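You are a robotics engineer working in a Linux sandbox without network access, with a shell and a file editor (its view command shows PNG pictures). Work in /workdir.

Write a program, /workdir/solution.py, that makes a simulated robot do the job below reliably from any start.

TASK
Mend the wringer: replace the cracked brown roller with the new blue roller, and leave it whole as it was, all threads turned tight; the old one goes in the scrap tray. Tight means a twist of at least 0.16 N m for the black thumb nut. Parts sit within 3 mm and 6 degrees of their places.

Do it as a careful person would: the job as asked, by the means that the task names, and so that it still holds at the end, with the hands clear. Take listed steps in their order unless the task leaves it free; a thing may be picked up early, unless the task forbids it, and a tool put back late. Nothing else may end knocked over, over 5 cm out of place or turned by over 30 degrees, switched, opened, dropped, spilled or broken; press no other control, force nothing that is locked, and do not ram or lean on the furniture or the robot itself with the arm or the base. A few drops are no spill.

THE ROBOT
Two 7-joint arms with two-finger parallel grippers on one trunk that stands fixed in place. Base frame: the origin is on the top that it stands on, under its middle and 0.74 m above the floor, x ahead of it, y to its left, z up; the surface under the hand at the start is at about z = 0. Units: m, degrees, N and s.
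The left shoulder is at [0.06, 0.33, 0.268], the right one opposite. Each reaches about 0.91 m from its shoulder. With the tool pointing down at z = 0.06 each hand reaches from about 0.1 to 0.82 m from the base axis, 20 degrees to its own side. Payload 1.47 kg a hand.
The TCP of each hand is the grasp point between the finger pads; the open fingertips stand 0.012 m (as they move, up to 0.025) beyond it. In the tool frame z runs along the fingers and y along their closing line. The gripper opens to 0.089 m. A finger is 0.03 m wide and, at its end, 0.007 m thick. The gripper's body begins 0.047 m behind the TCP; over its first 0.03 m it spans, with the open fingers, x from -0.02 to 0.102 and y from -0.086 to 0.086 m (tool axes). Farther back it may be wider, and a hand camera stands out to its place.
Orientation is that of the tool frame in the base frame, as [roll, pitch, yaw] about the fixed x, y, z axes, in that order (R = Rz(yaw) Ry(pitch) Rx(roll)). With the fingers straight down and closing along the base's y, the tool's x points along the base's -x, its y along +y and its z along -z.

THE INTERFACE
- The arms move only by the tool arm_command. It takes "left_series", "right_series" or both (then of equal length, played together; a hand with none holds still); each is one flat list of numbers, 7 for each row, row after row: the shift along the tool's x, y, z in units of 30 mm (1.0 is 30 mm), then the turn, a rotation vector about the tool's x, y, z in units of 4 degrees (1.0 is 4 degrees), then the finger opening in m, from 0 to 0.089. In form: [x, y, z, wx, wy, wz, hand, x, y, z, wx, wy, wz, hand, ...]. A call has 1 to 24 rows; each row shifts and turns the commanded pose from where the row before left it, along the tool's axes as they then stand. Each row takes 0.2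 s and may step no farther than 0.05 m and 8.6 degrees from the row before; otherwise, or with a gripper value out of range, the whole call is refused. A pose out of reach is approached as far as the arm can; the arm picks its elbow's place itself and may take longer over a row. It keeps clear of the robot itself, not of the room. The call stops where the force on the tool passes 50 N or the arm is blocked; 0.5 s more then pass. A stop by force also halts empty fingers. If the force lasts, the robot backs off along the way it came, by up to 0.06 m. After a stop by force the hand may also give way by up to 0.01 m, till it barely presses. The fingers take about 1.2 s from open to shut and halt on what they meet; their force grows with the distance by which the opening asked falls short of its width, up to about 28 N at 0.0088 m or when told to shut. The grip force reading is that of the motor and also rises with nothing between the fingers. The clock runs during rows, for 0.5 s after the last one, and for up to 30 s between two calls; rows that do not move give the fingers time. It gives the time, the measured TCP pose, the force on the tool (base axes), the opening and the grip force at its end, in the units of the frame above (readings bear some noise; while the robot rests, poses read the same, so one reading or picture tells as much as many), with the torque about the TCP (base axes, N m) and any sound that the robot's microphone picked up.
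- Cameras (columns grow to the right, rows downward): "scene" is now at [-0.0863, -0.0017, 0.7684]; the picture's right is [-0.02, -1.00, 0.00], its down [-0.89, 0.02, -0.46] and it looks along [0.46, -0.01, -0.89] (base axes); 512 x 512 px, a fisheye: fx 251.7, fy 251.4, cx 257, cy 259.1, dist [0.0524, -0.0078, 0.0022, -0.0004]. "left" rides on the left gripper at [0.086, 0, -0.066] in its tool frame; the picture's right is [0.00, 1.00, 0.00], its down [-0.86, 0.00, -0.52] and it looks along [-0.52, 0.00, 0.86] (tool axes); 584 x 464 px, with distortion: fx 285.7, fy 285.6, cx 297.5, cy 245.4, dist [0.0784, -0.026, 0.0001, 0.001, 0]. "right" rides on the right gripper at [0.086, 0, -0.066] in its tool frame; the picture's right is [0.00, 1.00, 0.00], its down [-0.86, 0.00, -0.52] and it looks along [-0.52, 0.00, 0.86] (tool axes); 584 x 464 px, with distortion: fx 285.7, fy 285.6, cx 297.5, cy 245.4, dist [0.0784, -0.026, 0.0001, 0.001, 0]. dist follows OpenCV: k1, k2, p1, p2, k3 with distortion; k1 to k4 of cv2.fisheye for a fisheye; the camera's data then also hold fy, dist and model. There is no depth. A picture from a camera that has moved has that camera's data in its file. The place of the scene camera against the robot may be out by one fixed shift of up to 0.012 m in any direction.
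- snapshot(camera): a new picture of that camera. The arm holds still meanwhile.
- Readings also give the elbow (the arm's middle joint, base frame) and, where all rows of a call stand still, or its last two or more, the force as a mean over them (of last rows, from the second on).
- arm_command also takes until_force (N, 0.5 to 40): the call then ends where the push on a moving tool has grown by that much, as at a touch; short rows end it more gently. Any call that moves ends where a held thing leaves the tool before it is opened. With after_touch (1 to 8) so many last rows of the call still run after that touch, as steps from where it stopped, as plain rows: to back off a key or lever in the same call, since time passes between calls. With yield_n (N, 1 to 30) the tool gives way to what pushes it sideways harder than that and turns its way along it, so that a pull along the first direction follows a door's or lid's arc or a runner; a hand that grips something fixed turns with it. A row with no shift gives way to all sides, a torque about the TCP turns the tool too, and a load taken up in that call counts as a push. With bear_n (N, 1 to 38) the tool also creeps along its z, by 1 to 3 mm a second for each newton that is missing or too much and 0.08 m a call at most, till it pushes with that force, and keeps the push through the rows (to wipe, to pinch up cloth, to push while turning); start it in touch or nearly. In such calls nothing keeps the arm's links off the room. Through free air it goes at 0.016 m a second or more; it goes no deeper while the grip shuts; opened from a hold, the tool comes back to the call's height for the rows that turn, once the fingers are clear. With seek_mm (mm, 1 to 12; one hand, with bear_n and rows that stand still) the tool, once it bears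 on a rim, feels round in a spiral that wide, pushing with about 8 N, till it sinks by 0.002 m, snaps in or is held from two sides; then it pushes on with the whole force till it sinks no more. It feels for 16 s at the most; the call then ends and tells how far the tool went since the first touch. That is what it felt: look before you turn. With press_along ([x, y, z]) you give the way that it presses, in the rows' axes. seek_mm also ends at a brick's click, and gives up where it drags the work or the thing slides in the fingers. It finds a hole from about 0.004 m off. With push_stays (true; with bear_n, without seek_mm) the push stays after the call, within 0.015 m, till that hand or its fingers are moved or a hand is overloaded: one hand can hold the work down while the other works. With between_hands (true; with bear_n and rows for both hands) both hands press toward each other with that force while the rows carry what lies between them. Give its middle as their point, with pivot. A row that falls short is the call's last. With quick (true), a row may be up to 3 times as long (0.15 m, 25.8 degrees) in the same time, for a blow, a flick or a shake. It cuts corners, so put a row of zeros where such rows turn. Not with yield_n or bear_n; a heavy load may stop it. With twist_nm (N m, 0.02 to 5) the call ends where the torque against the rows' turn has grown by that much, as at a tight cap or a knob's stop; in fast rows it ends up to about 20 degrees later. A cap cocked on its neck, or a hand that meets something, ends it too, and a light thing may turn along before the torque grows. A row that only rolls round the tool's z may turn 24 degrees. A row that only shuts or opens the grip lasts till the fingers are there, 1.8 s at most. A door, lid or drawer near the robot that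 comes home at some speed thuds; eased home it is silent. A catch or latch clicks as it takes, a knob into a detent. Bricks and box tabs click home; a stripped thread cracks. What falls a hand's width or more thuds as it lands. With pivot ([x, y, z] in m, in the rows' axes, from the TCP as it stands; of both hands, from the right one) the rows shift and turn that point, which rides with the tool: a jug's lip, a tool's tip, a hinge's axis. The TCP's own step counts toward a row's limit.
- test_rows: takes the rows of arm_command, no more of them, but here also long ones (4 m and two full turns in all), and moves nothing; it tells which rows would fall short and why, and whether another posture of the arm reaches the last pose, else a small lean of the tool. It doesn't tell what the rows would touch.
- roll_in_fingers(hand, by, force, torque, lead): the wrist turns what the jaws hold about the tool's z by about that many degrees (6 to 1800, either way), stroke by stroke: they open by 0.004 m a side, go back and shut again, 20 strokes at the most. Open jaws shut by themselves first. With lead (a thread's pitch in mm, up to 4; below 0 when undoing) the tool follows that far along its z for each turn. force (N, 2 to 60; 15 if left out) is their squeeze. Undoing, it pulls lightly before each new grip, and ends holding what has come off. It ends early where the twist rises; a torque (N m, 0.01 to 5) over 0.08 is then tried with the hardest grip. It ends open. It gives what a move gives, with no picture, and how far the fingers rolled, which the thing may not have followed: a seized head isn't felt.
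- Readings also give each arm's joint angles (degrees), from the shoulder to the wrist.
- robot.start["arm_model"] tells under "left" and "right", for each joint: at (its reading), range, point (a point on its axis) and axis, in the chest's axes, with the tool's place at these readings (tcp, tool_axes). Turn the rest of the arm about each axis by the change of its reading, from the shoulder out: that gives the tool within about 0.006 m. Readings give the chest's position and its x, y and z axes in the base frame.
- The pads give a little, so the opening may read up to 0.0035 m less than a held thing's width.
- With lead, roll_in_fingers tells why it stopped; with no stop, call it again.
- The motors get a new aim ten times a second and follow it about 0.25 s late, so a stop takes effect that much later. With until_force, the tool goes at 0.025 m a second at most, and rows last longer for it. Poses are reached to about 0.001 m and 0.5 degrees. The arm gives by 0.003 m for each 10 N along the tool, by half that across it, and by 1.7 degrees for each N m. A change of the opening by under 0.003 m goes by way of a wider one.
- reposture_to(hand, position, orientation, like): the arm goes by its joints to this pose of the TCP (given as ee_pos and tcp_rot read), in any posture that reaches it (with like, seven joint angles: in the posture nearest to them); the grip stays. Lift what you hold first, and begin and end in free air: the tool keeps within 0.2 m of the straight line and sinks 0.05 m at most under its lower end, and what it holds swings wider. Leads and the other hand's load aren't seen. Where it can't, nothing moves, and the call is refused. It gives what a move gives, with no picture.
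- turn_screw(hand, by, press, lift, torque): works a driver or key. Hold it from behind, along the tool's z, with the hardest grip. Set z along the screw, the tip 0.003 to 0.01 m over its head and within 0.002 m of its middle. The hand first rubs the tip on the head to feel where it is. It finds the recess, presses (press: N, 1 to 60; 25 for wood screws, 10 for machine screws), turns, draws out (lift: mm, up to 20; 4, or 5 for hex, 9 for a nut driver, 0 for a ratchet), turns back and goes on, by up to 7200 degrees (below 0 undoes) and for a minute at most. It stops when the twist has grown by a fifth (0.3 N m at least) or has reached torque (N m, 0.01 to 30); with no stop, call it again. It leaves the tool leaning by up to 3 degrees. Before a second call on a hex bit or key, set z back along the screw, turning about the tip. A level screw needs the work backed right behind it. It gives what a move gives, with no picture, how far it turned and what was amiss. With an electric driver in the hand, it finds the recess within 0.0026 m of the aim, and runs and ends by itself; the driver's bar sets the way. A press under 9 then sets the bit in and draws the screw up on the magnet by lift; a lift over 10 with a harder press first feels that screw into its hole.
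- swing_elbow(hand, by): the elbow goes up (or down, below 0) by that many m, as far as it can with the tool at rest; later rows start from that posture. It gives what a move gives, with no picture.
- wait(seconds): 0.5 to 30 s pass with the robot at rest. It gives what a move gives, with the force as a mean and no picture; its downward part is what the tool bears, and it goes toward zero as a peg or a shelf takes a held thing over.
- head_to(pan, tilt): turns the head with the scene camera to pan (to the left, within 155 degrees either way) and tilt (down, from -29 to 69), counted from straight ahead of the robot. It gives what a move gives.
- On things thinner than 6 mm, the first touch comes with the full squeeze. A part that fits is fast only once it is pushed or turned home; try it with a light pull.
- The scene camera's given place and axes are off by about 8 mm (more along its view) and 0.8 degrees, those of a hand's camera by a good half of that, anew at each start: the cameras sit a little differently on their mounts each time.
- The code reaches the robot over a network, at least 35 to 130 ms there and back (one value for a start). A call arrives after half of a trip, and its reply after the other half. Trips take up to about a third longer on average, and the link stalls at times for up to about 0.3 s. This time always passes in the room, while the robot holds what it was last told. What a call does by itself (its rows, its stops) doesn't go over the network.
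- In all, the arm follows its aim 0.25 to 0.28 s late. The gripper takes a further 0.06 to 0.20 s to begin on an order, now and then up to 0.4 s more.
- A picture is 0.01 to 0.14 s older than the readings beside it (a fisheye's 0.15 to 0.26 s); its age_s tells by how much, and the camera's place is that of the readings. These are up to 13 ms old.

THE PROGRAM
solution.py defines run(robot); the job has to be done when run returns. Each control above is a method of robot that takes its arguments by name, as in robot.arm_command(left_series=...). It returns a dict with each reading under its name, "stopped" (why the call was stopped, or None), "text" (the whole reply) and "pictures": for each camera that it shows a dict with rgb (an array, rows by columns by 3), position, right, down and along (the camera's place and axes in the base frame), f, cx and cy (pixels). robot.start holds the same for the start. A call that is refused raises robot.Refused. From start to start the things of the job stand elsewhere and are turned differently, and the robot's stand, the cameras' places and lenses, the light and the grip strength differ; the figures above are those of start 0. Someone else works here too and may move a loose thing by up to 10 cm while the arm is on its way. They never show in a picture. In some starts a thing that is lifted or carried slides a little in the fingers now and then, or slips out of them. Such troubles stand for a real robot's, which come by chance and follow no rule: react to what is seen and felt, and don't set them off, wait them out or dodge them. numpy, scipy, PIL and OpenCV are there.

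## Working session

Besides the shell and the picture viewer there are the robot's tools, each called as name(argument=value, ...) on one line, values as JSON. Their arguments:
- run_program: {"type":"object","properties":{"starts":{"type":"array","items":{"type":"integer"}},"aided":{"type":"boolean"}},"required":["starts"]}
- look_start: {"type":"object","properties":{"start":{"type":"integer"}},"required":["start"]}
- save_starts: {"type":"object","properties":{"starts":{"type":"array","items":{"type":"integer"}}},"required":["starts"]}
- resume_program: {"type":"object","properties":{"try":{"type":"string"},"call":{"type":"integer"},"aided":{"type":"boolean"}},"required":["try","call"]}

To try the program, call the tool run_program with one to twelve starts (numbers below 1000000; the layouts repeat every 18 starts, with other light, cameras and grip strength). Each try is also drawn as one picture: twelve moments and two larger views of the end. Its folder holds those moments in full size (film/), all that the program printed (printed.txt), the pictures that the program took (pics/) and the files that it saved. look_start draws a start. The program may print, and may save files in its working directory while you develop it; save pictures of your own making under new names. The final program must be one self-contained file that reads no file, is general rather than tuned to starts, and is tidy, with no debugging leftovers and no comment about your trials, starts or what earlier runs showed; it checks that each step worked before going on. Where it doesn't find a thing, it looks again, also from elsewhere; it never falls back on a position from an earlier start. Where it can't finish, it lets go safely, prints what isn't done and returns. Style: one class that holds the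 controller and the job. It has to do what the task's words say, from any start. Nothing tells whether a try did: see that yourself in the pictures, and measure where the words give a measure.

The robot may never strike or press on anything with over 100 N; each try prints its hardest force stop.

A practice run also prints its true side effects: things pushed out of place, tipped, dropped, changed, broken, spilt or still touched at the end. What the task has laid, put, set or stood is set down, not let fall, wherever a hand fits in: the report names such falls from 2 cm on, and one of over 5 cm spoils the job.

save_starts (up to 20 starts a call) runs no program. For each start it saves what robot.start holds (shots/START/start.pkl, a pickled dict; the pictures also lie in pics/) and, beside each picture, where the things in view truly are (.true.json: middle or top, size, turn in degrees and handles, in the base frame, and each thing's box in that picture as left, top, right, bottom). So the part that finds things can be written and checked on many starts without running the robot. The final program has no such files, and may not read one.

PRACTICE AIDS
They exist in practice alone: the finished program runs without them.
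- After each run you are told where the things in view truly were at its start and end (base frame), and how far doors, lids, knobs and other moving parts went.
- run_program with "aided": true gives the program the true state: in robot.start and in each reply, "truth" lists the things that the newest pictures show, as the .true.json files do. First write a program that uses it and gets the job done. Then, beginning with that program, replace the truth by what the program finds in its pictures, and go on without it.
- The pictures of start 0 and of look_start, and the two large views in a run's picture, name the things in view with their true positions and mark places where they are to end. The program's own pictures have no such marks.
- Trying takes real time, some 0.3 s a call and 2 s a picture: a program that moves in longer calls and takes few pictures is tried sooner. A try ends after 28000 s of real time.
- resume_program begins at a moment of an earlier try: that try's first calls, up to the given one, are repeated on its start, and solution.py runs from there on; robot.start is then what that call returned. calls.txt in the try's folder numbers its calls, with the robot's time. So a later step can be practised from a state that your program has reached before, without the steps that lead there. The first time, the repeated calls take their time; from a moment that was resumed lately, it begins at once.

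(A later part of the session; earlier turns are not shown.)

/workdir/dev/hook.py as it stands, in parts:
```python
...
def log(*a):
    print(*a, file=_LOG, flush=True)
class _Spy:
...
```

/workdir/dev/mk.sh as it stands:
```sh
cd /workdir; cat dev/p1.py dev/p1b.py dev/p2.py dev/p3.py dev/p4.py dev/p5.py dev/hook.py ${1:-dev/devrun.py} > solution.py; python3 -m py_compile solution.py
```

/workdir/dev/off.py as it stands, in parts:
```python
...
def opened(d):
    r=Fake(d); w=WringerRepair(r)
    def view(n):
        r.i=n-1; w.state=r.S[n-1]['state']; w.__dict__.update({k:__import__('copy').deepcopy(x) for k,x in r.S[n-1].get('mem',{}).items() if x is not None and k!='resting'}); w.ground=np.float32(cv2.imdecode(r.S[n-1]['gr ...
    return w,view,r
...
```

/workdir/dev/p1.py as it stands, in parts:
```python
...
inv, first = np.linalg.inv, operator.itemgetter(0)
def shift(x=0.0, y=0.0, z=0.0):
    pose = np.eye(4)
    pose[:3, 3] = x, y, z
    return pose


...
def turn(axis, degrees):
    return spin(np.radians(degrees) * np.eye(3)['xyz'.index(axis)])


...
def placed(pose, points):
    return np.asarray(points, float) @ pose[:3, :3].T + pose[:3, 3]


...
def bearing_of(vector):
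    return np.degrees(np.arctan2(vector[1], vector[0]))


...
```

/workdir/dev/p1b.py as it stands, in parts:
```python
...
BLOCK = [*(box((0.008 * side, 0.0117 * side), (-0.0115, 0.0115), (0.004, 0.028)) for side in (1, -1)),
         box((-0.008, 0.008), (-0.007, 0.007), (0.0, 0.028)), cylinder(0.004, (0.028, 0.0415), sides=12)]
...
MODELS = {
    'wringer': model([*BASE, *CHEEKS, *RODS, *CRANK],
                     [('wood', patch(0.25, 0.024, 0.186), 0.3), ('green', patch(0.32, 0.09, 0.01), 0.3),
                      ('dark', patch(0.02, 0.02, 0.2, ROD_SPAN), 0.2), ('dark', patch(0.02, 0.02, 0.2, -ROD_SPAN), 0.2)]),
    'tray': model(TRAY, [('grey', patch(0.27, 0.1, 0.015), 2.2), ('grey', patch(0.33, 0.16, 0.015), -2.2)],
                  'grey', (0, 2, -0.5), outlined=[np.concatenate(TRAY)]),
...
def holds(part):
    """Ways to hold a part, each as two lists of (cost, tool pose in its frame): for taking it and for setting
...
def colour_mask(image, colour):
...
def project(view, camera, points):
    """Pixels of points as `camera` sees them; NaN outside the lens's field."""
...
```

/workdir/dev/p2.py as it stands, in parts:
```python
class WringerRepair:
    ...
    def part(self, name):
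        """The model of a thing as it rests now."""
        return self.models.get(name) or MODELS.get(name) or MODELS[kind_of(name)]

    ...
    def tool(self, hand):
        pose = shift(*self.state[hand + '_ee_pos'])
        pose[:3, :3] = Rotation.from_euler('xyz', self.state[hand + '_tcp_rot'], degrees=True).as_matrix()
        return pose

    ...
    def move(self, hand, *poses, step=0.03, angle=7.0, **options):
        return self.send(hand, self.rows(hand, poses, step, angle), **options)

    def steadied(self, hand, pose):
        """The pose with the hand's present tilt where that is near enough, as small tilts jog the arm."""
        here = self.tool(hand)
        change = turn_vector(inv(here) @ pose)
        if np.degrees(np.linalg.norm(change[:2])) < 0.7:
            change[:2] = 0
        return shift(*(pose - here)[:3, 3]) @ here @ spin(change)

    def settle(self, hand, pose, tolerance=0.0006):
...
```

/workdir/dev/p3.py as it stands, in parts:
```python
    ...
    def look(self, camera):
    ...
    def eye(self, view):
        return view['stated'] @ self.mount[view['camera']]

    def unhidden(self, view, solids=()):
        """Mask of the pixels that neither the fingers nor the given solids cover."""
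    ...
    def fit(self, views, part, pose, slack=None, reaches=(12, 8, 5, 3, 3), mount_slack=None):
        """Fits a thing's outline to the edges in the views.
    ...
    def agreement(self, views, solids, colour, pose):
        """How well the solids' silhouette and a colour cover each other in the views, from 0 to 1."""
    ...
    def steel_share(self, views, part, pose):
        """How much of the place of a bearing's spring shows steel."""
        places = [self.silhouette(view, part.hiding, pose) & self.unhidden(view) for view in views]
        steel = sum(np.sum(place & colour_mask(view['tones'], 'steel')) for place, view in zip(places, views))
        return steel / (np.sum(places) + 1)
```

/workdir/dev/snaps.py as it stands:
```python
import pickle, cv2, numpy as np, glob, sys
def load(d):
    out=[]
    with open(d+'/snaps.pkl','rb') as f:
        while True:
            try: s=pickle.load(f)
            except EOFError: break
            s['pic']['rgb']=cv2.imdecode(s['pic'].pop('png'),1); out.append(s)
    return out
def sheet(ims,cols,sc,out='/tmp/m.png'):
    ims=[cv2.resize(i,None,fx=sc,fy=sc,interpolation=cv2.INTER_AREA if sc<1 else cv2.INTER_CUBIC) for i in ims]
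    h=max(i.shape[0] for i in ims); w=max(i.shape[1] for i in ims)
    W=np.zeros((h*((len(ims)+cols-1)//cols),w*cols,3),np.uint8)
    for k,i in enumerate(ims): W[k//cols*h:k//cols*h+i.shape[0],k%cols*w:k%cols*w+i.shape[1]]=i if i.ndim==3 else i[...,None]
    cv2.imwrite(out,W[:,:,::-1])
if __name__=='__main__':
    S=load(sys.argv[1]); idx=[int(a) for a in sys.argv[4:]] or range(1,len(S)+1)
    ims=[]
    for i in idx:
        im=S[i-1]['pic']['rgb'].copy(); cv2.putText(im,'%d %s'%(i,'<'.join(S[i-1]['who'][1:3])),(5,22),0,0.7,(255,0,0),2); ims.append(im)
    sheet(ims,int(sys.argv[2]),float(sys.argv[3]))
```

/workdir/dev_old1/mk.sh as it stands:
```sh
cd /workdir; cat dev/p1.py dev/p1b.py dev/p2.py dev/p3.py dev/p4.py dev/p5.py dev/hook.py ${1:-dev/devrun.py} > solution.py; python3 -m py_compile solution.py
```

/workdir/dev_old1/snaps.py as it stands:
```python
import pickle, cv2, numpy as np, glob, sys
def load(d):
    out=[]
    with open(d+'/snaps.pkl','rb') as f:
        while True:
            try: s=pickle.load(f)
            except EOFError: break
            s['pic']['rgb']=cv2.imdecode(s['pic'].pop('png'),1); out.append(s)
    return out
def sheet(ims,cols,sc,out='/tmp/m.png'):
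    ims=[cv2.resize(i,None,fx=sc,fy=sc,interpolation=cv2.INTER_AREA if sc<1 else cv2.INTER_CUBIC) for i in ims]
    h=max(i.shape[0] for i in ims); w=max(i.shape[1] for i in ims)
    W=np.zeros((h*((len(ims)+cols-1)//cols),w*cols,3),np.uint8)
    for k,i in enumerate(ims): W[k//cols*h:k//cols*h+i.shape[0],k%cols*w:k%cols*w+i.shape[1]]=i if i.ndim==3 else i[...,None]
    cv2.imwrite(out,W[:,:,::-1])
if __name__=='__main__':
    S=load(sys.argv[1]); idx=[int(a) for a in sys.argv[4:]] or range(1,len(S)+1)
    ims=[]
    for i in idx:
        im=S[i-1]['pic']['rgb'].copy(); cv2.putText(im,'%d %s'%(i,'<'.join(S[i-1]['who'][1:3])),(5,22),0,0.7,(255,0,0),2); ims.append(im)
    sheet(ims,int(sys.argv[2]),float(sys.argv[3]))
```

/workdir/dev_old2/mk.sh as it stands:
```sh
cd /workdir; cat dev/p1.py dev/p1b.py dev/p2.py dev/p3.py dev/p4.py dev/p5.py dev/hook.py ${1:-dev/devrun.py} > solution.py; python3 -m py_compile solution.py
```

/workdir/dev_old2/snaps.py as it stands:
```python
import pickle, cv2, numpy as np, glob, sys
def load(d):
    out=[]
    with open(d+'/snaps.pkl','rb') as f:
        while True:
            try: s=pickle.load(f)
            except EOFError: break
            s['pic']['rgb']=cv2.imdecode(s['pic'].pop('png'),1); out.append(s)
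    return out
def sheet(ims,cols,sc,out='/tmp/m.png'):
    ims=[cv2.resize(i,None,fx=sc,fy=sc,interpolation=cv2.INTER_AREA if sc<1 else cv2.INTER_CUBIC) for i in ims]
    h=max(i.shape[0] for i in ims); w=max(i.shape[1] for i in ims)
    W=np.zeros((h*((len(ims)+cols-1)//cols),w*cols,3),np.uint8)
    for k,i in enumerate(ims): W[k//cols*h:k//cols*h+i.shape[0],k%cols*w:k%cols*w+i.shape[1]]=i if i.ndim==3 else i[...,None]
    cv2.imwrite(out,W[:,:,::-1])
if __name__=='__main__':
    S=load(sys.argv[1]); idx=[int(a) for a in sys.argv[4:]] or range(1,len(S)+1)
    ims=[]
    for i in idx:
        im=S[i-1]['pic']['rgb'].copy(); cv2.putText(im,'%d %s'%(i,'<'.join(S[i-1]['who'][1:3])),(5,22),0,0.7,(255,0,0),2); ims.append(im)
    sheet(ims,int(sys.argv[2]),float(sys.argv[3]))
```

View /tmp/m.png

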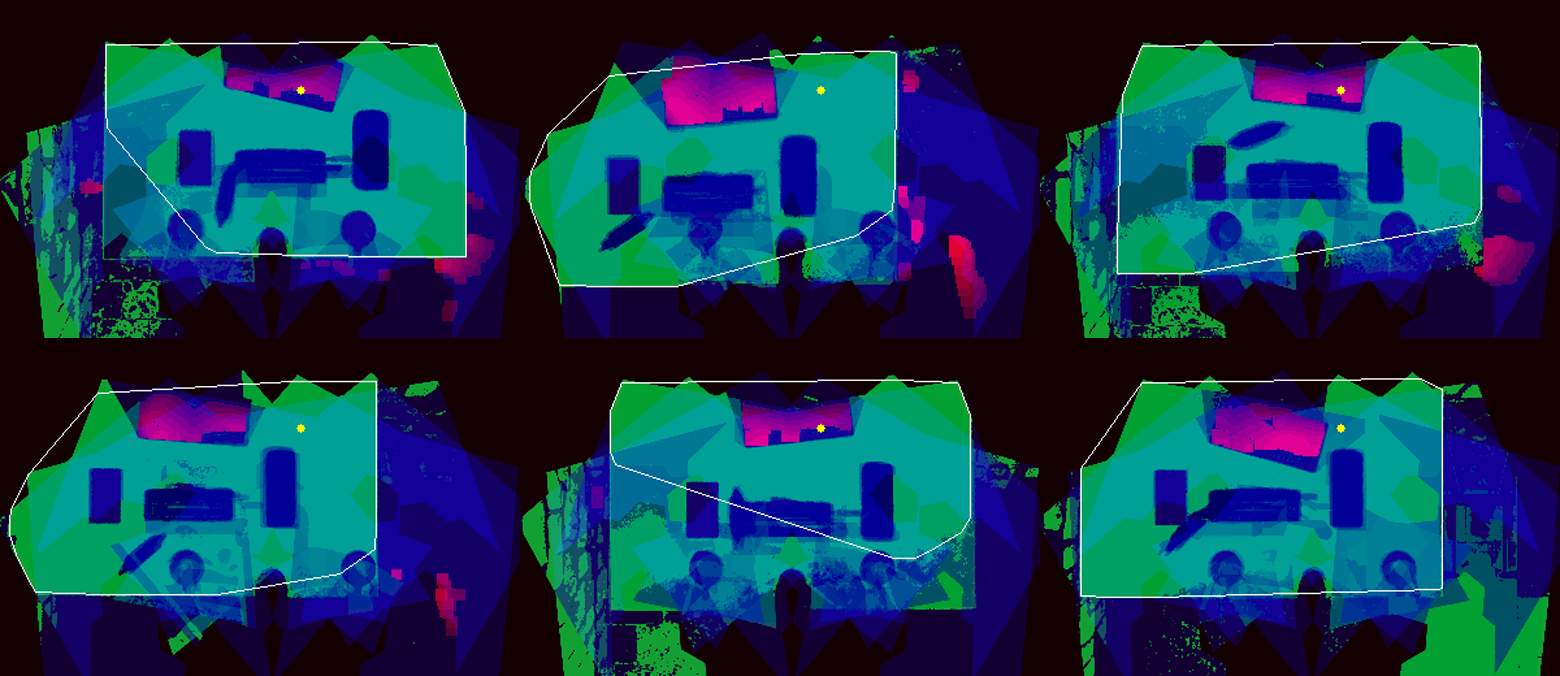

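```bash
cd /workdir && n=$(grep -n "# plan far bearing" runs/012_start19/log.txt | tail -1 | cut -d: -f1); sed -n "$n,$((n+34))p" runs/012_start19/log.txt | cut -c1-215
```

```text
# plan far bearing left True ([361.4, 90.7, 33.7], -179.7) [-0.53 -0.   -0.85] ([206.6, 215.7, 141.7], 180.0) [-0.53  0.   -0.85]
 761.0 l travel<close_in<attempt [0.3947, 0.0625, 0.1031] [-179.8, -20.1, -151.0] F [-0.7, -0.3, -0.6] T [0.01, -0.02, -0.02] w 0.0358 0.0 [19, 10, 12, 127, 19, 55, -132]  
 763.8 l travel<close_in<attempt [0.3625, 0.0919, 0.0892] [-179.7, -32.0, -179.5] F [-0.5, 0.1, -0.3] T [0.01, 0.0, -0.02] w 0.0358 0.0 [19, 17, 10, 120, 14, 72, -157]  
  snap 45 left look<close_in<attempt<transfer
  true [('bearing', [0.35, 0.09, 0.021], -90.0, 0), (' spring', [0.35, 0.09, 0.043], -90.0, 0)]
# confirm far bearing ([350.1, 91.1, 0.0], -86.8) 0.97 0.6 2.9
 764.7 l settle<close_in<attempt [0.3611, 0.0895, 0.088] [-179.7, -31.9, -180.0] F [0.4, -0.2, 0.0] T [0.01, 0.0, -0.01] w 0.0358 0.1 [20, 18, 11, 120, 13, 71, -157]  
 765.5 l settle<close_in<attempt [0.3611, 0.0909, 0.0893] [-179.7, -31.9, -179.5] F [-0.3, -0.4, 0.4] T [-0.02, 0.01, 0.04] w 0.0358 0.1 [20, 17, 11, 120, 14, 71, -157]  
 768.2 l close_in<attempt<transfer [0.3604, 0.0906, 0.0338] [179.7, -32.1, -179.7] F [0.0, 0.2, -0.2] T [0.03, 0.0, 0.0] w 0.0358 0.0 [20, 24, 11, 121, 12, 64, -157]  
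 769.0 l settle<close_in<attempt [0.3621, 0.0906, 0.0345] [179.7, -32.0, -179.7] F [0.9, 0.1, 0.0] T [-0.01, 0.01, 0.0] w 0.0358 0.0 [20, 24, 11, 121, 12, 64, -157]  
 769.8 l settle<close_in<attempt [0.3612, 0.0907, 0.0333] [179.7, -32.0, -179.7] F [-0.6, -0.4, 1.1] T [0.04, -0.02, -0.01] w 0.0358 0.1 [20, 24, 11, 121, 12, 64, -157]  
 771.1 l grip<squeeze<close_in [0.3612, 0.0907, 0.0333] [179.7, -32.0, -179.7] F [-0.5, 0.4, 0.6] T [-0.01, 0.01, 0.01] w 0.024 27.2 [20, 24, 11, 121, 12, 64, -157]  
 776.6 l carry<deliver<attempt [0.2046, 0.2154, 0.17] [179.7, -32.0, -179.7] F [0.2, 1.0, -1.9] T [-0.01, -0.03, 0.01] w 0.024 8.3 [15, -28, 8, 153, 14, 86, -164]  
 777.4 l settle<fit_in<deliver [0.206, 0.2152, 0.1693] [179.7, -32.5, -179.8] F [-3.2, 0.2, 1.7] T [-0.04, 0.16, -0.03] w 0.024 27.5 [15, -28, 7, 153, 14, 86, -164]  
 778.5 l fit_in<deliver<attempt [0.2067, 0.2156, 0.1684] [179.8, -32.4, -179.8] F [0.0, 0.2, -1.2] T [-0.01, 0.03, -0.02] w 0.024 27.7 [15, -27, 7, 153, 14, 86, -164] ft hand): the force on the tool changed by as mu
 779.4 l fit_in<deliver<attempt [0.2068, 0.2156, 0.1682] [179.8, -32.3, -179.8] F [-1.0, -0.2, -0.8] T [0.02, -0.02, -0.01] w 0.024 27.7 [15, -27, 7, 153, 14, 85, -164] ft hand): the force on the tool changed by as 
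 780.5 l fit_in<deliver<attempt [0.2079, 0.2156, 0.1668] [179.8, -32.3, -179.8] F [0.5, -0.1, -1.3] T [-0.03, -0.06, 0.0] w 0.024 27.5 [15, -27, 7, 153, 14, 85, -164] ft hand): the force on the tool changed by as mu
# fit in far bearing [0. 0.] 3 25.5 [1.5 0. ]
 781.5 l fit_in<deliver<attempt [0.208, 0.2155, 0.1656] [179.8, -32.3, -179.7] F [0.8, -0.1, -0.3] T [-0.01, -0.03, 0.01] w 0.024 28.0 [15, -27, 7, 153, 14, 85, -164] ft hand): the force on the tool changed by as mu
# fit in far bearing [0. 0.] 8 24.3 [ 1.6 -0.1]
 782.3 l settle<fit_in<deliver [0.2084, 0.2157, 0.1696] [-179.9, -32.2, 179.8] F [0.3, -4.0, -2.5] T [-0.13, -0.02, 0.06] w 0.024 28.0 [15, -27, 7, 152, 14, 86, -165]  
 783.0 l settle<fit_in<deliver [0.208, 0.2155, 0.17] [179.9, -31.9, -179.9] F [0.7, -2.5, -1.4] T [-0.17, -0.09, 0.08] w 0.024 27.9 [15, -28, 7, 153, 14, 86, -164]  
 783.8 l settle<fit_in<deliver [0.2075, 0.2156, 0.1694] [179.9, -32.0, -179.9] F [1.2, -3.3, 0.0] T [-0.12, -0.04, 0.08] w 0.024 28.0 [15, -28, 7, 153, 14, 85, -164]  
 784.5 l fit_in<deliver<attempt [0.2071, 0.2154, 0.166] [179.7, -32.1, -179.9] F [-0.2, 0.5, 1.0] T [0.01, 0.03, -0.01] w 0.024 28.3 [15, -27, 7, 153, 14, 85, -164]  
 785.6 l fit_in<deliver<attempt [0.2075, 0.2155, 0.1659] [179.7, -32.0, -179.9] F [1.5, -1.2, 0.7] T [0.04, -0.06, 0.01] w 0.024 28.1 [15, -27, 7, 153, 14, 85, -164] ft hand): the force on the tool changed by as muc
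 786.5 l fit_in<deliver<attempt [0.2074, 0.2155, 0.1657] [179.7, -32.1, -179.8] F [-0.1, -0.8, 0.6] T [-0.01, 0.0, 0.04] w 0.024 27.5 [15, -27, 7, 153, 14, 85, -164] ft hand): the force on the tool changed by as muc
# fit in far bearing [0.0012 0.    ] 3 24.4 [-0.2 -0.1]
 787.7 l fit_in<deliver<attempt [0.2077, 0.2155, 0.1649] [179.7, -32.1, -179.9] F [-0.5, -0.6, -0.7] T [0.0, -0.05, 0.02] w 0.024 27.9 [16, -27, 7, 153, 14, 85, -164] ft hand): the force on the tool changed by as mu
# fit in far bearing [0.0012 0.    ] 8 23.6 [ 0.1 -0.1]
 788.5 l settle<fit_in<deliver [0.2046, 0.2159, 0.1691] [-179.9, -32.0, -179.9] F [0.8, -4.5, -2.4] T [-0.11, -0.06, 0.07] w 0.024 27.8 [16, -28, 7, 153, 14, 86, -164]  
 789.3 l fit_in<deliver<attempt [0.2052, 0.2157, 0.1671] [-179.9, -32.2, -179.9] F [-0.7, -4.5, -0.3] T [-0.17, 0.03, 0.08] w 0.024 28.2 [16, -28, 7, 153, 14, 85, -164]  
 790.2 l fit_in<deliver<attempt [0.2047, 0.2155, 0.1665] [179.7, -32.1, -179.9] F [0.2, 0.0, -0.7] T [-0.03, -0.04, 0.03] w 0.024 27.7 [16, -28, 7, 153, 14, 85, -164] ft hand): the force on the tool changed by as mu
 791.2 l fit_in<deliver<attempt [0.2052, 0.2156, 0.1664] [179.8, -32.1, -179.9] F [0.6, 0.2, -0.7] T [-0.05, -0.02, 0.03] w 0.024 27.8 [16, -28, 7, 153, 14, 85, -164] ft hand): the force on the tool changed by as mu
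# fit in far bearing [-0.0012  0.    ] 3 25.1 [0. 0.]
 792.4 l fit_in<deliver<attempt [0.208, 0.2151, 0.1674] [179.7, -31.8, -179.9] F [1.3, -2.5, 1.3] T [0.15, 0.04, -0.06] w 0.0102 0.5 [16, -27, 7, 153, 14, 85, -164] ft hand): the force on the tool changed by as much
```

```bash
cd /workdir && grep -nE " (771.1|776.6|777.4|792.4) s" runs/012_start19/calls.txt; grep -n "plan near bearing" runs/012_start19/log.txt; ls dev; cat > dev/exp_look.py <<'E'


def fmt(T): return np.round(T[:3, 3] * 1000, 1).tolist(), round(float(bearing_of(T[:3, 0])), 1)
def note(*a): log('#', *[str(x).replace('np.float32', '').replace('np.float64', '') for x in a])
def run(robot):
    old = _pickle.load(open('/workdir/runs/012_start19/start.pkl', 'rb'))
    robot.start.setdefault('arm_model', old['arm_model'])
    robot = _Spy(robot); w = WringerRepair(robot); robot.w = w
    w.opening['left'] = 0.01
    w.look('left')
    w.move('left', shift(z=0.03) @ w.tool('left'))
    w.look('left')
E
sh dev/mk.sh dev/exp_look.py
```

```text
490:490 771.1 s arm_command
491:491 776.6 s arm_command
492:492 777.4 s arm_command
508:508 792.4 s arm_command
347:# plan near bearing left True ([206.7, 425.7, 141.7], 180.0) [-0.53  0.   -0.85] ([350.0, 278.3, 33.7], 90.0) [ 0.    0.53 -0.85]
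478:# plan near bearing left True ([350.0, 280.3, 33.7], 88.8) [ 0.01  0.53 -0.85] ([206.7, 425.7, 141.7], 180.0) [-0.53  0.   -0.85]
base.py
base2.py
c1.py
cam.py
devrun.py
e1.py
e2.py
e3.py
e4.py
e5.py
e6.py
e7.py
hook.py
kin.py
mk.sh
mont.py
o1.py
off.py
p1.py
p1b.py
p2.py
p3.py
p4.py
p5.py
s1.py
snaps.py
t1.py
t10.py
t11.py
t12.py
t13.py
t14.py
t15.py
t16.py
t17.py
t2.py
t20.py
t21.py
t22.py
t3.py
t4.py
t5.py
t6.py
t7.py
t8.py
t9.py
w1.py
```

resume_program(try="012_start19", call=491, aided=true)

```text
start 19: the program crashed; ended at 777 s after 1 calls; force stops 0; side effects: wringer bearing2 is still touched; picture: runs/013_start19/film.png
truly, at the start (base frame, m): white geared roller middle [0.194, 0.32, 0.062], turned -90.0 degrees; blue roller middle [0.057, 0.507, 0.02], turned -67.0 degrees; pressure bar middle [0.194, 0.32, 0.176], turned -90.0 degrees; bronze bearing middle [0.195, 0.425, 0.129], turned -90.0 degrees; pressure spring middle [0.195, 0.425, 0.151], turned -90.0 degrees; black thumb nut middle [0.195, 0.47, 0.195], turned -90.0 degrees; black thumb nut middle [0.195, 0.17, 0.195], turned -90.0 degrees; cracked brown roller middle [0.194, 0.32, 0.102], turned -90.0 degrees; wringer scrap top [0.265, -0.03, 0.004], turned -90.0 degrees
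truly, at the end (base frame, m): white geared roller middle [0.194, 0.32, 0.062], turned -90.0 degrees; blue roller middle [0.195, 0.319, 0.102], turned -90.0 degrees; pressure bar middle [0.47, 0.071, 0.01], turned -60.0 degrees; bronze bearing middle [0.196, 0.426, 0.129], turned -90.0 degrees; pressure spring middle [0.196, 0.426, 0.151], turned -91.0 degrees; bronze bearing middle [0.182, 0.215, 0.137], turned -90.0 degrees; pressure spring middle [0.158, 0.215, 0.138], turned -91.0 degrees; black thumb nut middle [0.329, 0.171, 0.009], turned 61.0 degrees; cracked brown roller middle [0.264, -0.03, 0.024], turned 180.0 degrees; wringer scrap top [0.265, -0.03, 0.004], turned -90.0 degrees; scrap tray middle [0.265, -0.03, 0.015], turned -90.0 degrees; leaflet middle [0.486, 0.383, 0.133], turned -69.0 degrees
Traceback (most recent call last):
  File "solution.py", line 1422, in run
    w.look('left')
    ~~~~~~^^^^^^^^
  File "solution.py", line 475, in look
    picture = self.robot.snapshot(camera=camera)['pictures'][camera]
              ~~~~~~~~~~~~~~~~~~~^^^^^^^^^^^^^^^
  File "solution.py", line 1402, in call
    if s.truth and h != 'scene' and who[1] not in ('survey', 'circle'):
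                                    ~~~^^^
IndexError: list index out of range
```

```bash
cd /workdir && sed -i "s/and who\[1\] not in ('survey', 'circle')/and who[-1] != 'look' and who[1] not in ('survey', 'circle')/" dev/hook.py && sh dev/mk.sh dev/exp_look.py; grep -n "carry<deliver" runs/012_start19/log.txt | cut -c1-150 | tail -4; grep -nE " 7[0-4][0-9]\.[0-9] s" runs/012_start19/calls.txt | sed -n 1,60p | tr '\n' ';' | cut -c1-1500
```

```text
437: 609.4 l carry<deliver<attempt [0.2013, 0.3212, 0.1578] [-153.9, 0.0, 89.9] F [0.4, -0.5, -4.4] T [0.0, -0.04, 0.0] w 0.0396 28.1 [-36, -50, 36, 1
492: 685.0 l carry<deliver<attempt [0.2186, 0.3899, 0.2259] [179.9, -31.6, 154.0] F [-0.5, 0.1, -0.9] T [0.05, -0.03, -0.01] w 0.0241 28.1 [11, -38, -
493: 687.4 l carry<deliver<attempt [0.2053, 0.4253, 0.1684] [179.7, -31.7, -179.7] F [1.1, 0.3, -0.9] T [0.01, -0.01, 0.0] w 0.0241 27.7 [-4, -31, -15
562: 776.6 l carry<deliver<attempt [0.2046, 0.2154, 0.17] [179.7, -32.0, -179.7] F [0.2, 1.0, -1.9] T [-0.01, -0.03, 0.01] w 0.024 8.3 [15, -28, 8, 15
456:456 700.5 s arm_command;457:457 701.2 s arm_command;458:458 702.0 s arm_command;459:459 702.8 s arm_command;460:460 705.2 s arm_command;461:461 706.4 s arm_command;462:462 707.8 s arm_command;463:463 713.3 s arm_command;464:464 717.7 s arm_command;465:465 717.7 s snapshot;466:466 719.1 s arm_command;467:467 723.2 s reposture_to;468:468 724.5 s arm_command;469:469 724.6 s snapshot;470:470 729.5 s arm_command;471:471 729.6 s snapshot;472:472 730.9 s arm_command;473:473 734.4 s reposture_to;474:474 736.2 s arm_command;475:475 736.2 s snapshot;476:476 741.8 s arm_command;477:477 745.2 s arm_command;478:478 745.2 s snapshot;
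```

resume_program(try="012_start19", call=491, aided=true)

```text
start 19: the program ran to its end; ended at 778 s after 3 calls; force stops 0; side effects: wringer bearing2 is still touched; picture: runs/014_start19/film.png
truly, at the start (base frame, m): white geared roller middle [0.194, 0.32, 0.062], turned -90.0 degrees; blue roller middle [0.057, 0.507, 0.02], turned -67.0 degrees; pressure bar middle [0.194, 0.32, 0.176], turned -90.0 degrees; bronze bearing middle [0.195, 0.425, 0.129], turned -90.0 degrees; pressure spring middle [0.195, 0.425, 0.151], turned -90.0 degrees; black thumb nut middle [0.195, 0.47, 0.195], turned -90.0 degrees; black thumb nut middle [0.195, 0.17, 0.195], turned -90.0 degrees; cracked brown roller middle [0.194, 0.32, 0.102], turned -90.0 degrees; wringer scrap top [0.265, -0.03, 0.004], turned -90.0 degrees
truly, at the end (base frame, m): white geared roller middle [0.194, 0.32, 0.062], turned -90.0 degrees; blue roller middle [0.195, 0.319, 0.102], turned -90.0 degrees; pressure bar middle [0.47, 0.071, 0.01], turned -60.0 degrees; bronze bearing middle [0.196, 0.426, 0.129], turned -90.0 degrees; pressure spring middle [0.196, 0.426, 0.151], turned -91.0 degrees; bronze bearing middle [0.203, 0.215, 0.181], turned -90.0 degrees; pressure spring middle [0.198, 0.215, 0.203], turned -89.0 degrees; black thumb nut middle [0.329, 0.171, 0.009], turned 61.0 degrees; cracked brown roller middle [0.264, -0.03, 0.024], turned 180.0 degrees; wringer scrap top [0.265, -0.03, 0.004], turned -90.0 degrees; scrap tray middle [0.265, -0.03, 0.015], turned -90.0 degrees; leaflet middle [0.486, 0.383, 0.133], turned -69.0 degrees
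```

```bash
cd /workdir && python3 dev/snaps.py runs/014_start19 2 1.3; cat runs/014_start19/log.txt | cut -c1-200; grep -nE " 687.4 s" runs/012_start19/calls.txt
```

```text
  snap 1 left look
 777.7 l  [0.2058, 0.2153, 0.1993] [179.6, -32.1, -179.7] F [0.2, 0.7, -1.3] T [0.01, -0.02, -0.04] w 0.0239 28.4 [15, -30, 7, 150, 14, 91, -163]  
  snap 2 left look
441:441 687.4 s arm_command
```

View /tmp/m.png

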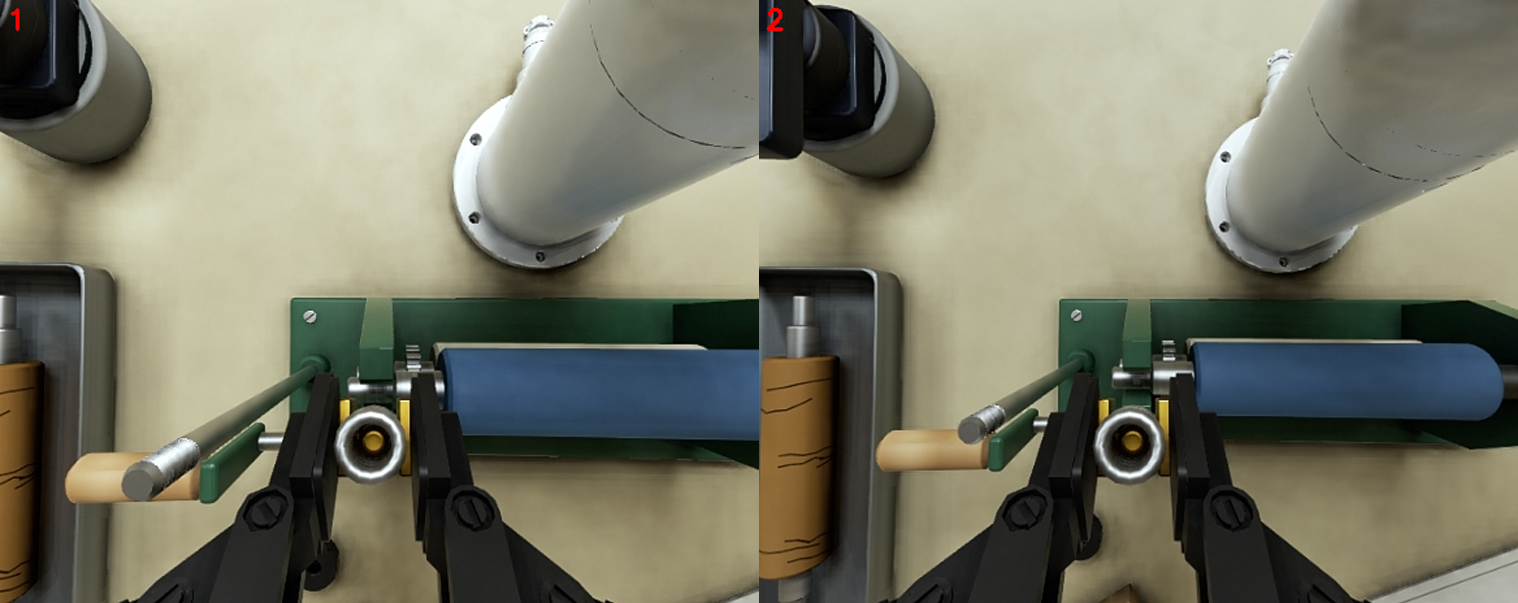

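resume_program(try="012_start19", call=441, aided=true)

```text
start 19: the program ran to its end; ended at 688 s after 3 calls; force stops 0; side effects: wringer bearing1 is still touched; picture: runs/015_start19/film.png
truly, at the start (base frame, m): white geared roller middle [0.194, 0.32, 0.062], turned -90.0 degrees; blue roller middle [0.057, 0.507, 0.02], turned -67.0 degrees; pressure bar middle [0.194, 0.32, 0.176], turned -90.0 degrees; bronze bearing middle [0.195, 0.425, 0.129], turned -90.0 degrees; pressure spring middle [0.195, 0.425, 0.151], turned -90.0 degrees; black thumb nut middle [0.195, 0.47, 0.195], turned -90.0 degrees; black thumb nut middle [0.195, 0.17, 0.195], turned -90.0 degrees; cracked brown roller middle [0.194, 0.32, 0.102], turned -90.0 degrees; wringer scrap top [0.265, -0.03, 0.004], turned -90.0 degrees
truly, at the end (base frame, m): white geared roller middle [0.194, 0.32, 0.062], turned -90.0 degrees; blue roller middle [0.195, 0.319, 0.102], turned -90.0 degrees; pressure bar middle [0.47, 0.071, 0.01], turned -60.0 degrees; bronze bearing middle [0.193, 0.424, 0.185], turned -90.0 degrees; pressure spring middle [0.194, 0.424, 0.207], turned -91.0 degrees; bronze bearing middle [0.35, 0.09, 0.021], turned -90.0 degrees; pressure spring middle [0.35, 0.09, 0.043], turned -90.0 degrees; black thumb nut middle [0.05, 0.69, 0.009], turned 84.0 degrees; black thumb nut middle [0.329, 0.171, 0.009], turned 61.0 degrees; cracked brown roller middle [0.264, -0.03, 0.024], turned 180.0 degrees; wringer scrap top [0.265, -0.03, 0.004], turned -90.0 degrees; leaflet middle [0.486, 0.383, 0.133], turned -69.0 degrees
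```

```bash
cd /workdir && grep -nE "^# (match|recognise) tray|snap .*locate" runs/012_start25/log.txt | head -14 | cut -c1-170;  grep -nE "^# (match|recognise) tray|snap .*locate" runs/012_start18/log.txt | head -6 | cut -c1-170
```

```text
244:  snap 22 right look<overlook<round_about<locate
249:  snap 23 right look<overlook<round_about<locate
252:  snap 24 right look<overlook<round_about<locate
254:# match tray ([324.0, -282.0, 0.0], 3.0) 0.76
255:# recognise tray ([324.0, -282.0, 0.0], 3.0) [('tray', ([313.0, -280.9, 0.0], 179.8), (0.57), (0.94))]
294:  snap 28 right look<overlook<round_about<locate
299:  snap 29 right look<overlook<round_about<locate
302:  snap 30 right look<overlook<round_about<locate
304:# match tray ([325.0, -280.9, 0.0], 3.0) 0.76
305:# recognise tray ([325.0, -280.9, 0.0], 3.0) [('tray', ([313.0, -280.7, 0.0], 179.7), (0.61), (0.94))]
335:  snap 31 right look<overlook<round_about<locate
340:  snap 32 right look<overlook<round_about<locate
343:  snap 33 right look<overlook<round_about<locate
345:# match tray ([309.0, -348.7, 0.0], 0.0) 0.25
258:  snap 22 right look<overlook<round_about<locate
263:  snap 23 right look<overlook<round_about<locate
266:  snap 24 right look<overlook<round_about<locate
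268:# match tray ([364.0, -380.0, 0.0], 177.0) 0.76
269:# recognise tray ([364.0, -380.0, 0.0], 177.0) [('tray', ([366.9, -381.9, 0.0], -0.3), (0.4), (0.93))]
271:  snap 25 right look<overlook<whereabouts<locate
```

```bash
cd /workdir && cat > dev/t23.py <<'E'
exec(open('/workdir/dev/off.py').read())
ims=[]
for d,ns in (('012_start25',(31,32,33)),('012_start18',(22,23,24))):
    w,view,r=opened('runs/'+d)
    for n in ns:
        v=view(n); im=v['rgb'].copy(); m=colour_mask(v['tones'],'grey')
        others=[placed(p,s) for o,p in w.poses.items() for s in w.part(o).solids if o not in ('tray','wringer')]
        im[m]=im[m]//2+np.uint8([0,110,0]); im[~w.unhidden(v,others)]//=3
        ims.append(im)
    print({k:fmt(p) for k,p in w.poses.items() if k in ('tray','old roller')})
sheet(ims,3,0.8)
E
python3 dev/t23.py
```

```text
{'tray': ([313.0, -280.7, 0.0], 179.7), 'old roller': ([313.8, -280.6, 4.0], 179.7)}
{'tray': ([368.0, -384.0, 0.0], 3.0), 'old roller': ([296.1, -30.1, 82.0], -90.0)}
```

View /tmp/m.png

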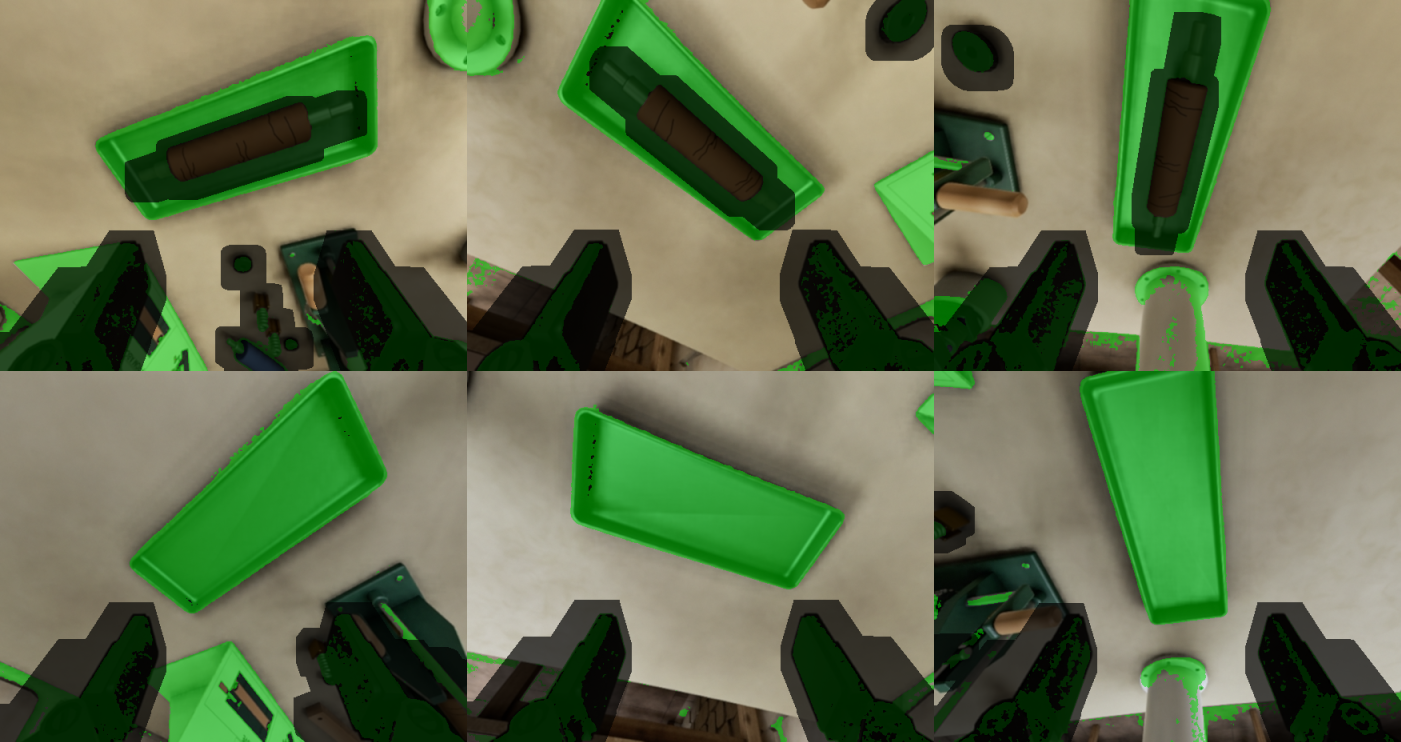

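```bash
cd /workdir && sed -n '1196,1300p' runs/012_start100/log.txt | grep -E "^#" | cut -c1-200 | head -24; cat > dev/t24.py <<'E'
exec(open('/workdir/dev/off.py').read())
w0,view0,r0=opened('runs/012_start19'); view0(45)
for d,pick,pose in (('014_start19',None,None),('015_start19',None,None)):
    w,view,r=opened('runs/'+d)
    for n in (1,2):
        v=view(n); w.mount=w0.mount; w.calibrated=w0.calibrated
        part=MODELS['bearing']; grasp=inv(holds(part)[0][0][0][1]); pose=v['tool']@grasp
        t=time.time(); steps=np.arange(-0.012,0.0121,0.0005)
        a=[w.agreement([v],BLOCK[:2],'brass',pose@shift(y=s)) for s in steps]
        print(d,n,fmt(pose),round(1000*steps[np.argmax(a)],1),np.round(a[::4],2),round(max(a),2),round(w.steel_share([v],part,pose),2),round(time.time()-t,1))
        seen,sup=w.fit([v],part,pose,(0,0.005,0,0,0,0)); print('   fit',fmt(seen),round(sup,2),w.agreement([v],part.outlined+part.hiding,'metal',seen))
E
python3 dev/t24.py
```

```text
# DROPPED bar ([225.9, 325.1, 251.5], 89.9)
# match bar ([17.5, 177.2, 0.0], 0.0) 0.0
# search bar 0.2 ([25.5, 105.2, 0.0], 30.0) 0.0
# search bar 0.2 ([25.5, 105.2, 0.0], 30.0) 0.0
# search bar 0.85 ([576.0, -688.0, 0.0], 177.0) 0.41
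# match bar ([668.0, -644.0, 0.0], 87.0) 0.22
# match bar ([660.0, -672.0, 0.0], 0.0) 0.26
# recognise bar ([660.0, -672.0, 0.0], 0.0) [('bar', ([656.8, -673.7, 0.0], 0.1), (0.06), (0.18))]
# search bar 0.85 ([604.0, -688.0, 0.0], 177.0) 0.41
014_start19 1 ([192.9, 215.3, 136.1], 90.1) -4.5 [0.17 0.25 0.26 0.28 0.28 0.23 0.22 0.21 0.21 0.2  0.19 0.18 0.14] 0.28 0.39 0.4
   fit ([191.7, 215.3, 136.1], 90.1) 0.04 0.6477563357358754
014_start19 2 ([194.1, 215.5, 165.6], 90.1) -4.5 [0.17 0.24 0.26 0.26 0.27 0.23 0.22 0.22 0.22 0.21 0.2  0.18 0.14] 0.27 0.4 0.4
   fit ([193.5, 215.5, 165.6], 90.1) 0.14 0.5557747096208635
015_start19 1 ([193.7, 425.5, 134.7], 90.1) 1.5 [0.05 0.09 0.14 0.2  0.25 0.32 0.35 0.35 0.34 0.33 0.3  0.29 0.27] 0.35 0.56 0.4
   fit ([193.7, 425.5, 134.7], 90.1) 0.27 0.6840586145648313
015_start19 2 ([192.8, 424.3, 163.8], 90.1) 1.5 [0.04 0.09 0.13 0.19 0.25 0.3  0.32 0.32 0.32 0.3  0.28 0.26 0.25] 0.33 0.54 0.4
   fit ([193.4, 424.3, 163.8], 90.1) 0.61 0.6225
```

```bash
cd /workdir && cat > dev/t24.py <<'E'
exec(open('/workdir/dev/off.py').read())
w0,view0,r0=opened('runs/012_start19'); view0(45); ims=[]
for d in ('014_start19','015_start19'):
    w,view,r=opened('runs/'+d)
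    for n in (1,2):
        v=view(n); w.mount=w0.mount; w.calibrated=w0.calibrated
        part=MODELS['bearing']; grasp=inv(holds(part)[0][0][0][1]); pose=v['tool']@grasp
        im=cv2.resize(v['rgb'],None,fx=3,fy=3,interpolation=cv2.INTER_CUBIC)
        for s in part.solids:
            px=(project(v,w.eye(v),placed(pose,s))+.5)*3-.5
            cv2.polylines(im,[cv2.convexHull(px.astype(np.int32))],True,(255,0,0),1)
        ims.append(im[780:1230,680:1060])
        m=np.dstack([colour_mask(v['tones'],'brass')*255,colour_mask(v['tones'],'steel')*160,~w.unhidden(v)*200]).astype(np.uint8)
        ims.append(cv2.resize(m,None,fx=3,fy=3,interpolation=cv2.INTER_NEAREST)[780:1230,680:1060])
sheet(ims,4,0.9)
E
python3 dev/t24.py
```

```text
(no output)
```

View /tmp/m.png

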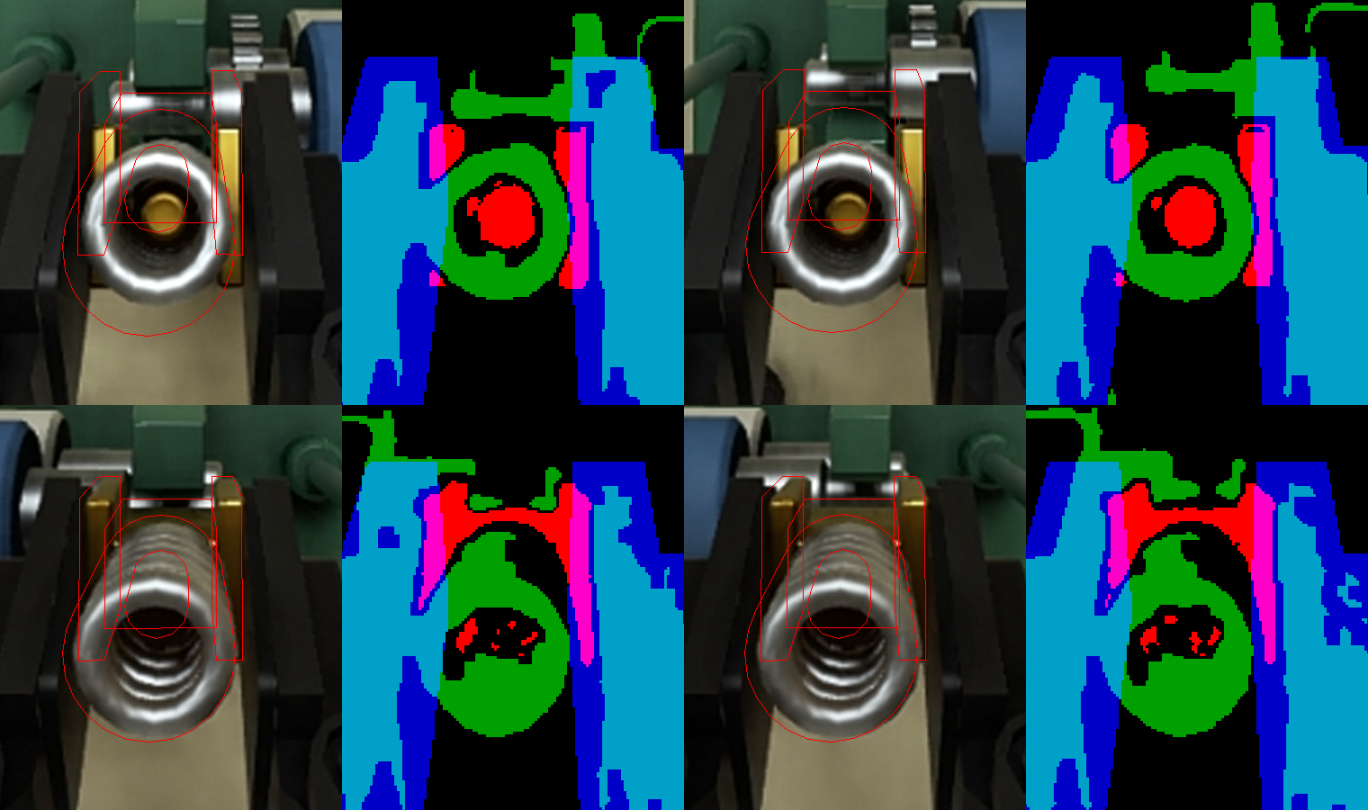

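```bash
cd /workdir && cat > dev/exp_bar.py <<'E'


def fmt(T): return np.round(T[:3, 3] * 1000, 1).tolist(), round(float(bearing_of(T[:3, 0])), 1)
def note(*a): log('#', *[str(x).replace('np.float32', '').replace('np.float64', '') for x in a])
def run(robot):
    old = _pickle.load(open('/workdir/runs/012_start100/start.pkl', 'rb'))
    robot.start.setdefault('arm_model', old['arm_model'])
    robot = _Spy(robot); w = WringerRepair(robot); robot.w = w
    h = 'left'; w.opening[h] = 0.02
    put = shift(0.195, 0.3077, 0.1965) @ turn('z', 90) @ turn('y', -30.2) @ turn('x', -179.7)
    def truth():
        w.look(h); return [t for t in robot.truth or [] if 'bar' in t['name']]
    note(truth())
    for dx, dy, yaw in ((0, 0, 0), (1, 0, 0), (-1, 0, 0), (0, 1.2, 0), (0, -1.2, 0), (-1.8, 0, 0), (1.8, 0, 0), (0, 2.2, 0), (0, -2.2, 0), (1.5, 0, 0.6), (-1.5, 0, 0.6)):
        aim = shift(dx / 1000, dy / 1000) @ shift(*put[:3, 3]) @ turn('z', yaw) @ shift(*-put[:3, 3]) @ put
        w.settle(h, shift(z=0.042) @ aim, 0.0008)
        out = []
        for z in (37, 35, 33, 31, 28):
            w.move(h, w.steadied(h, shift(z=z / 1000) @ aim), step=0.002)
            t = w.tool(h); F = w.state['left_contact_force']; T = w.state['left_ft_torque']
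            out.append('%s y%.1f F%s T%s' % (np.round(1000 * (t - put)[:3, 3], 1).tolist(), bearing_of(t[:3, 0]) - 90, F, T))
            if abs(T[0]) > 0.3 or F[2] > 7: break
        w.state = robot.wait(seconds=1.5)
        out.append('wait F%s T%s' % (w.state['left_contact_force'], w.state['left_ft_torque']))
        note('case', dx, dy, yaw, '\n#    ' + '\n#    '.join(out[1:]))
        w.move(h, w.steadied(h, shift(z=0.042) @ aim), step=0.003, until_force=10)
    note(truth())
E
sh dev/mk.sh dev/exp_bar.py
```

```text
(no output)
```

resume_program(try="012_start100", call=969, aided=true)

```text
start 100: the program ran to its end; ended at 1123 s after 91 calls; force stops 0; side effects: wringer bar is still touched; picture: runs/016_start100/film.png
truly, at the start (base frame, m): white geared roller middle [0.195, 0.32, 0.062], turned -90.0 degrees; blue roller middle [0.063, 0.631, 0.02], turned -57.0 degrees; pressure bar middle [0.194, 0.32, 0.176], turned -90.0 degrees; bronze bearing middle [0.195, 0.425, 0.129], turned -90.0 degrees; pressure spring middle [0.195, 0.425, 0.151], turned -90.0 degrees; black thumb nut middle [0.195, 0.47, 0.195], turned -90.0 degrees; black thumb nut middle [0.195, 0.17, 0.195], turned -90.0 degrees; cracked brown roller middle [0.195, 0.32, 0.102], turned -90.0 degrees; wringer scrap top [0.265, -0.03, 0.004], turned -90.0 degrees; scrap tray middle [0.265, -0.03, 0.015], turned -90.0 degrees
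truly, at the end (base frame, m): white geared roller middle [0.195, 0.32, 0.062], turned -90.0 degrees; blue roller middle [0.195, 0.32, 0.102], turned -90.0 degrees; pressure bar middle [0.193, 0.32, 0.218], turned -89.0 degrees; bronze bearing middle [0.194, 0.425, 0.129], turned -90.0 degrees; pressure spring middle [0.192, 0.425, 0.151], turned -90.0 degrees; bronze bearing middle [0.194, 0.214, 0.129], turned -90.0 degrees; pressure spring middle [0.193, 0.215, 0.151], turned -90.0 degrees; black thumb nut middle [0.33, 0.47, 0.009], turned -5.0 degrees; black thumb nut middle [0.331, 0.17, 0.009], turned 61.0 degrees; cracked brown roller middle [0.265, -0.03, 0.024], turned 179.0 degrees; wringer scrap top [0.265, -0.03, 0.004], turned -90.0 degrees; leaflet middle [0.57, 0.275, 0.133], turned -85.0 degrees; scrap tray middle [0.265, -0.03, 0.015], turned -90.0 degrees
```

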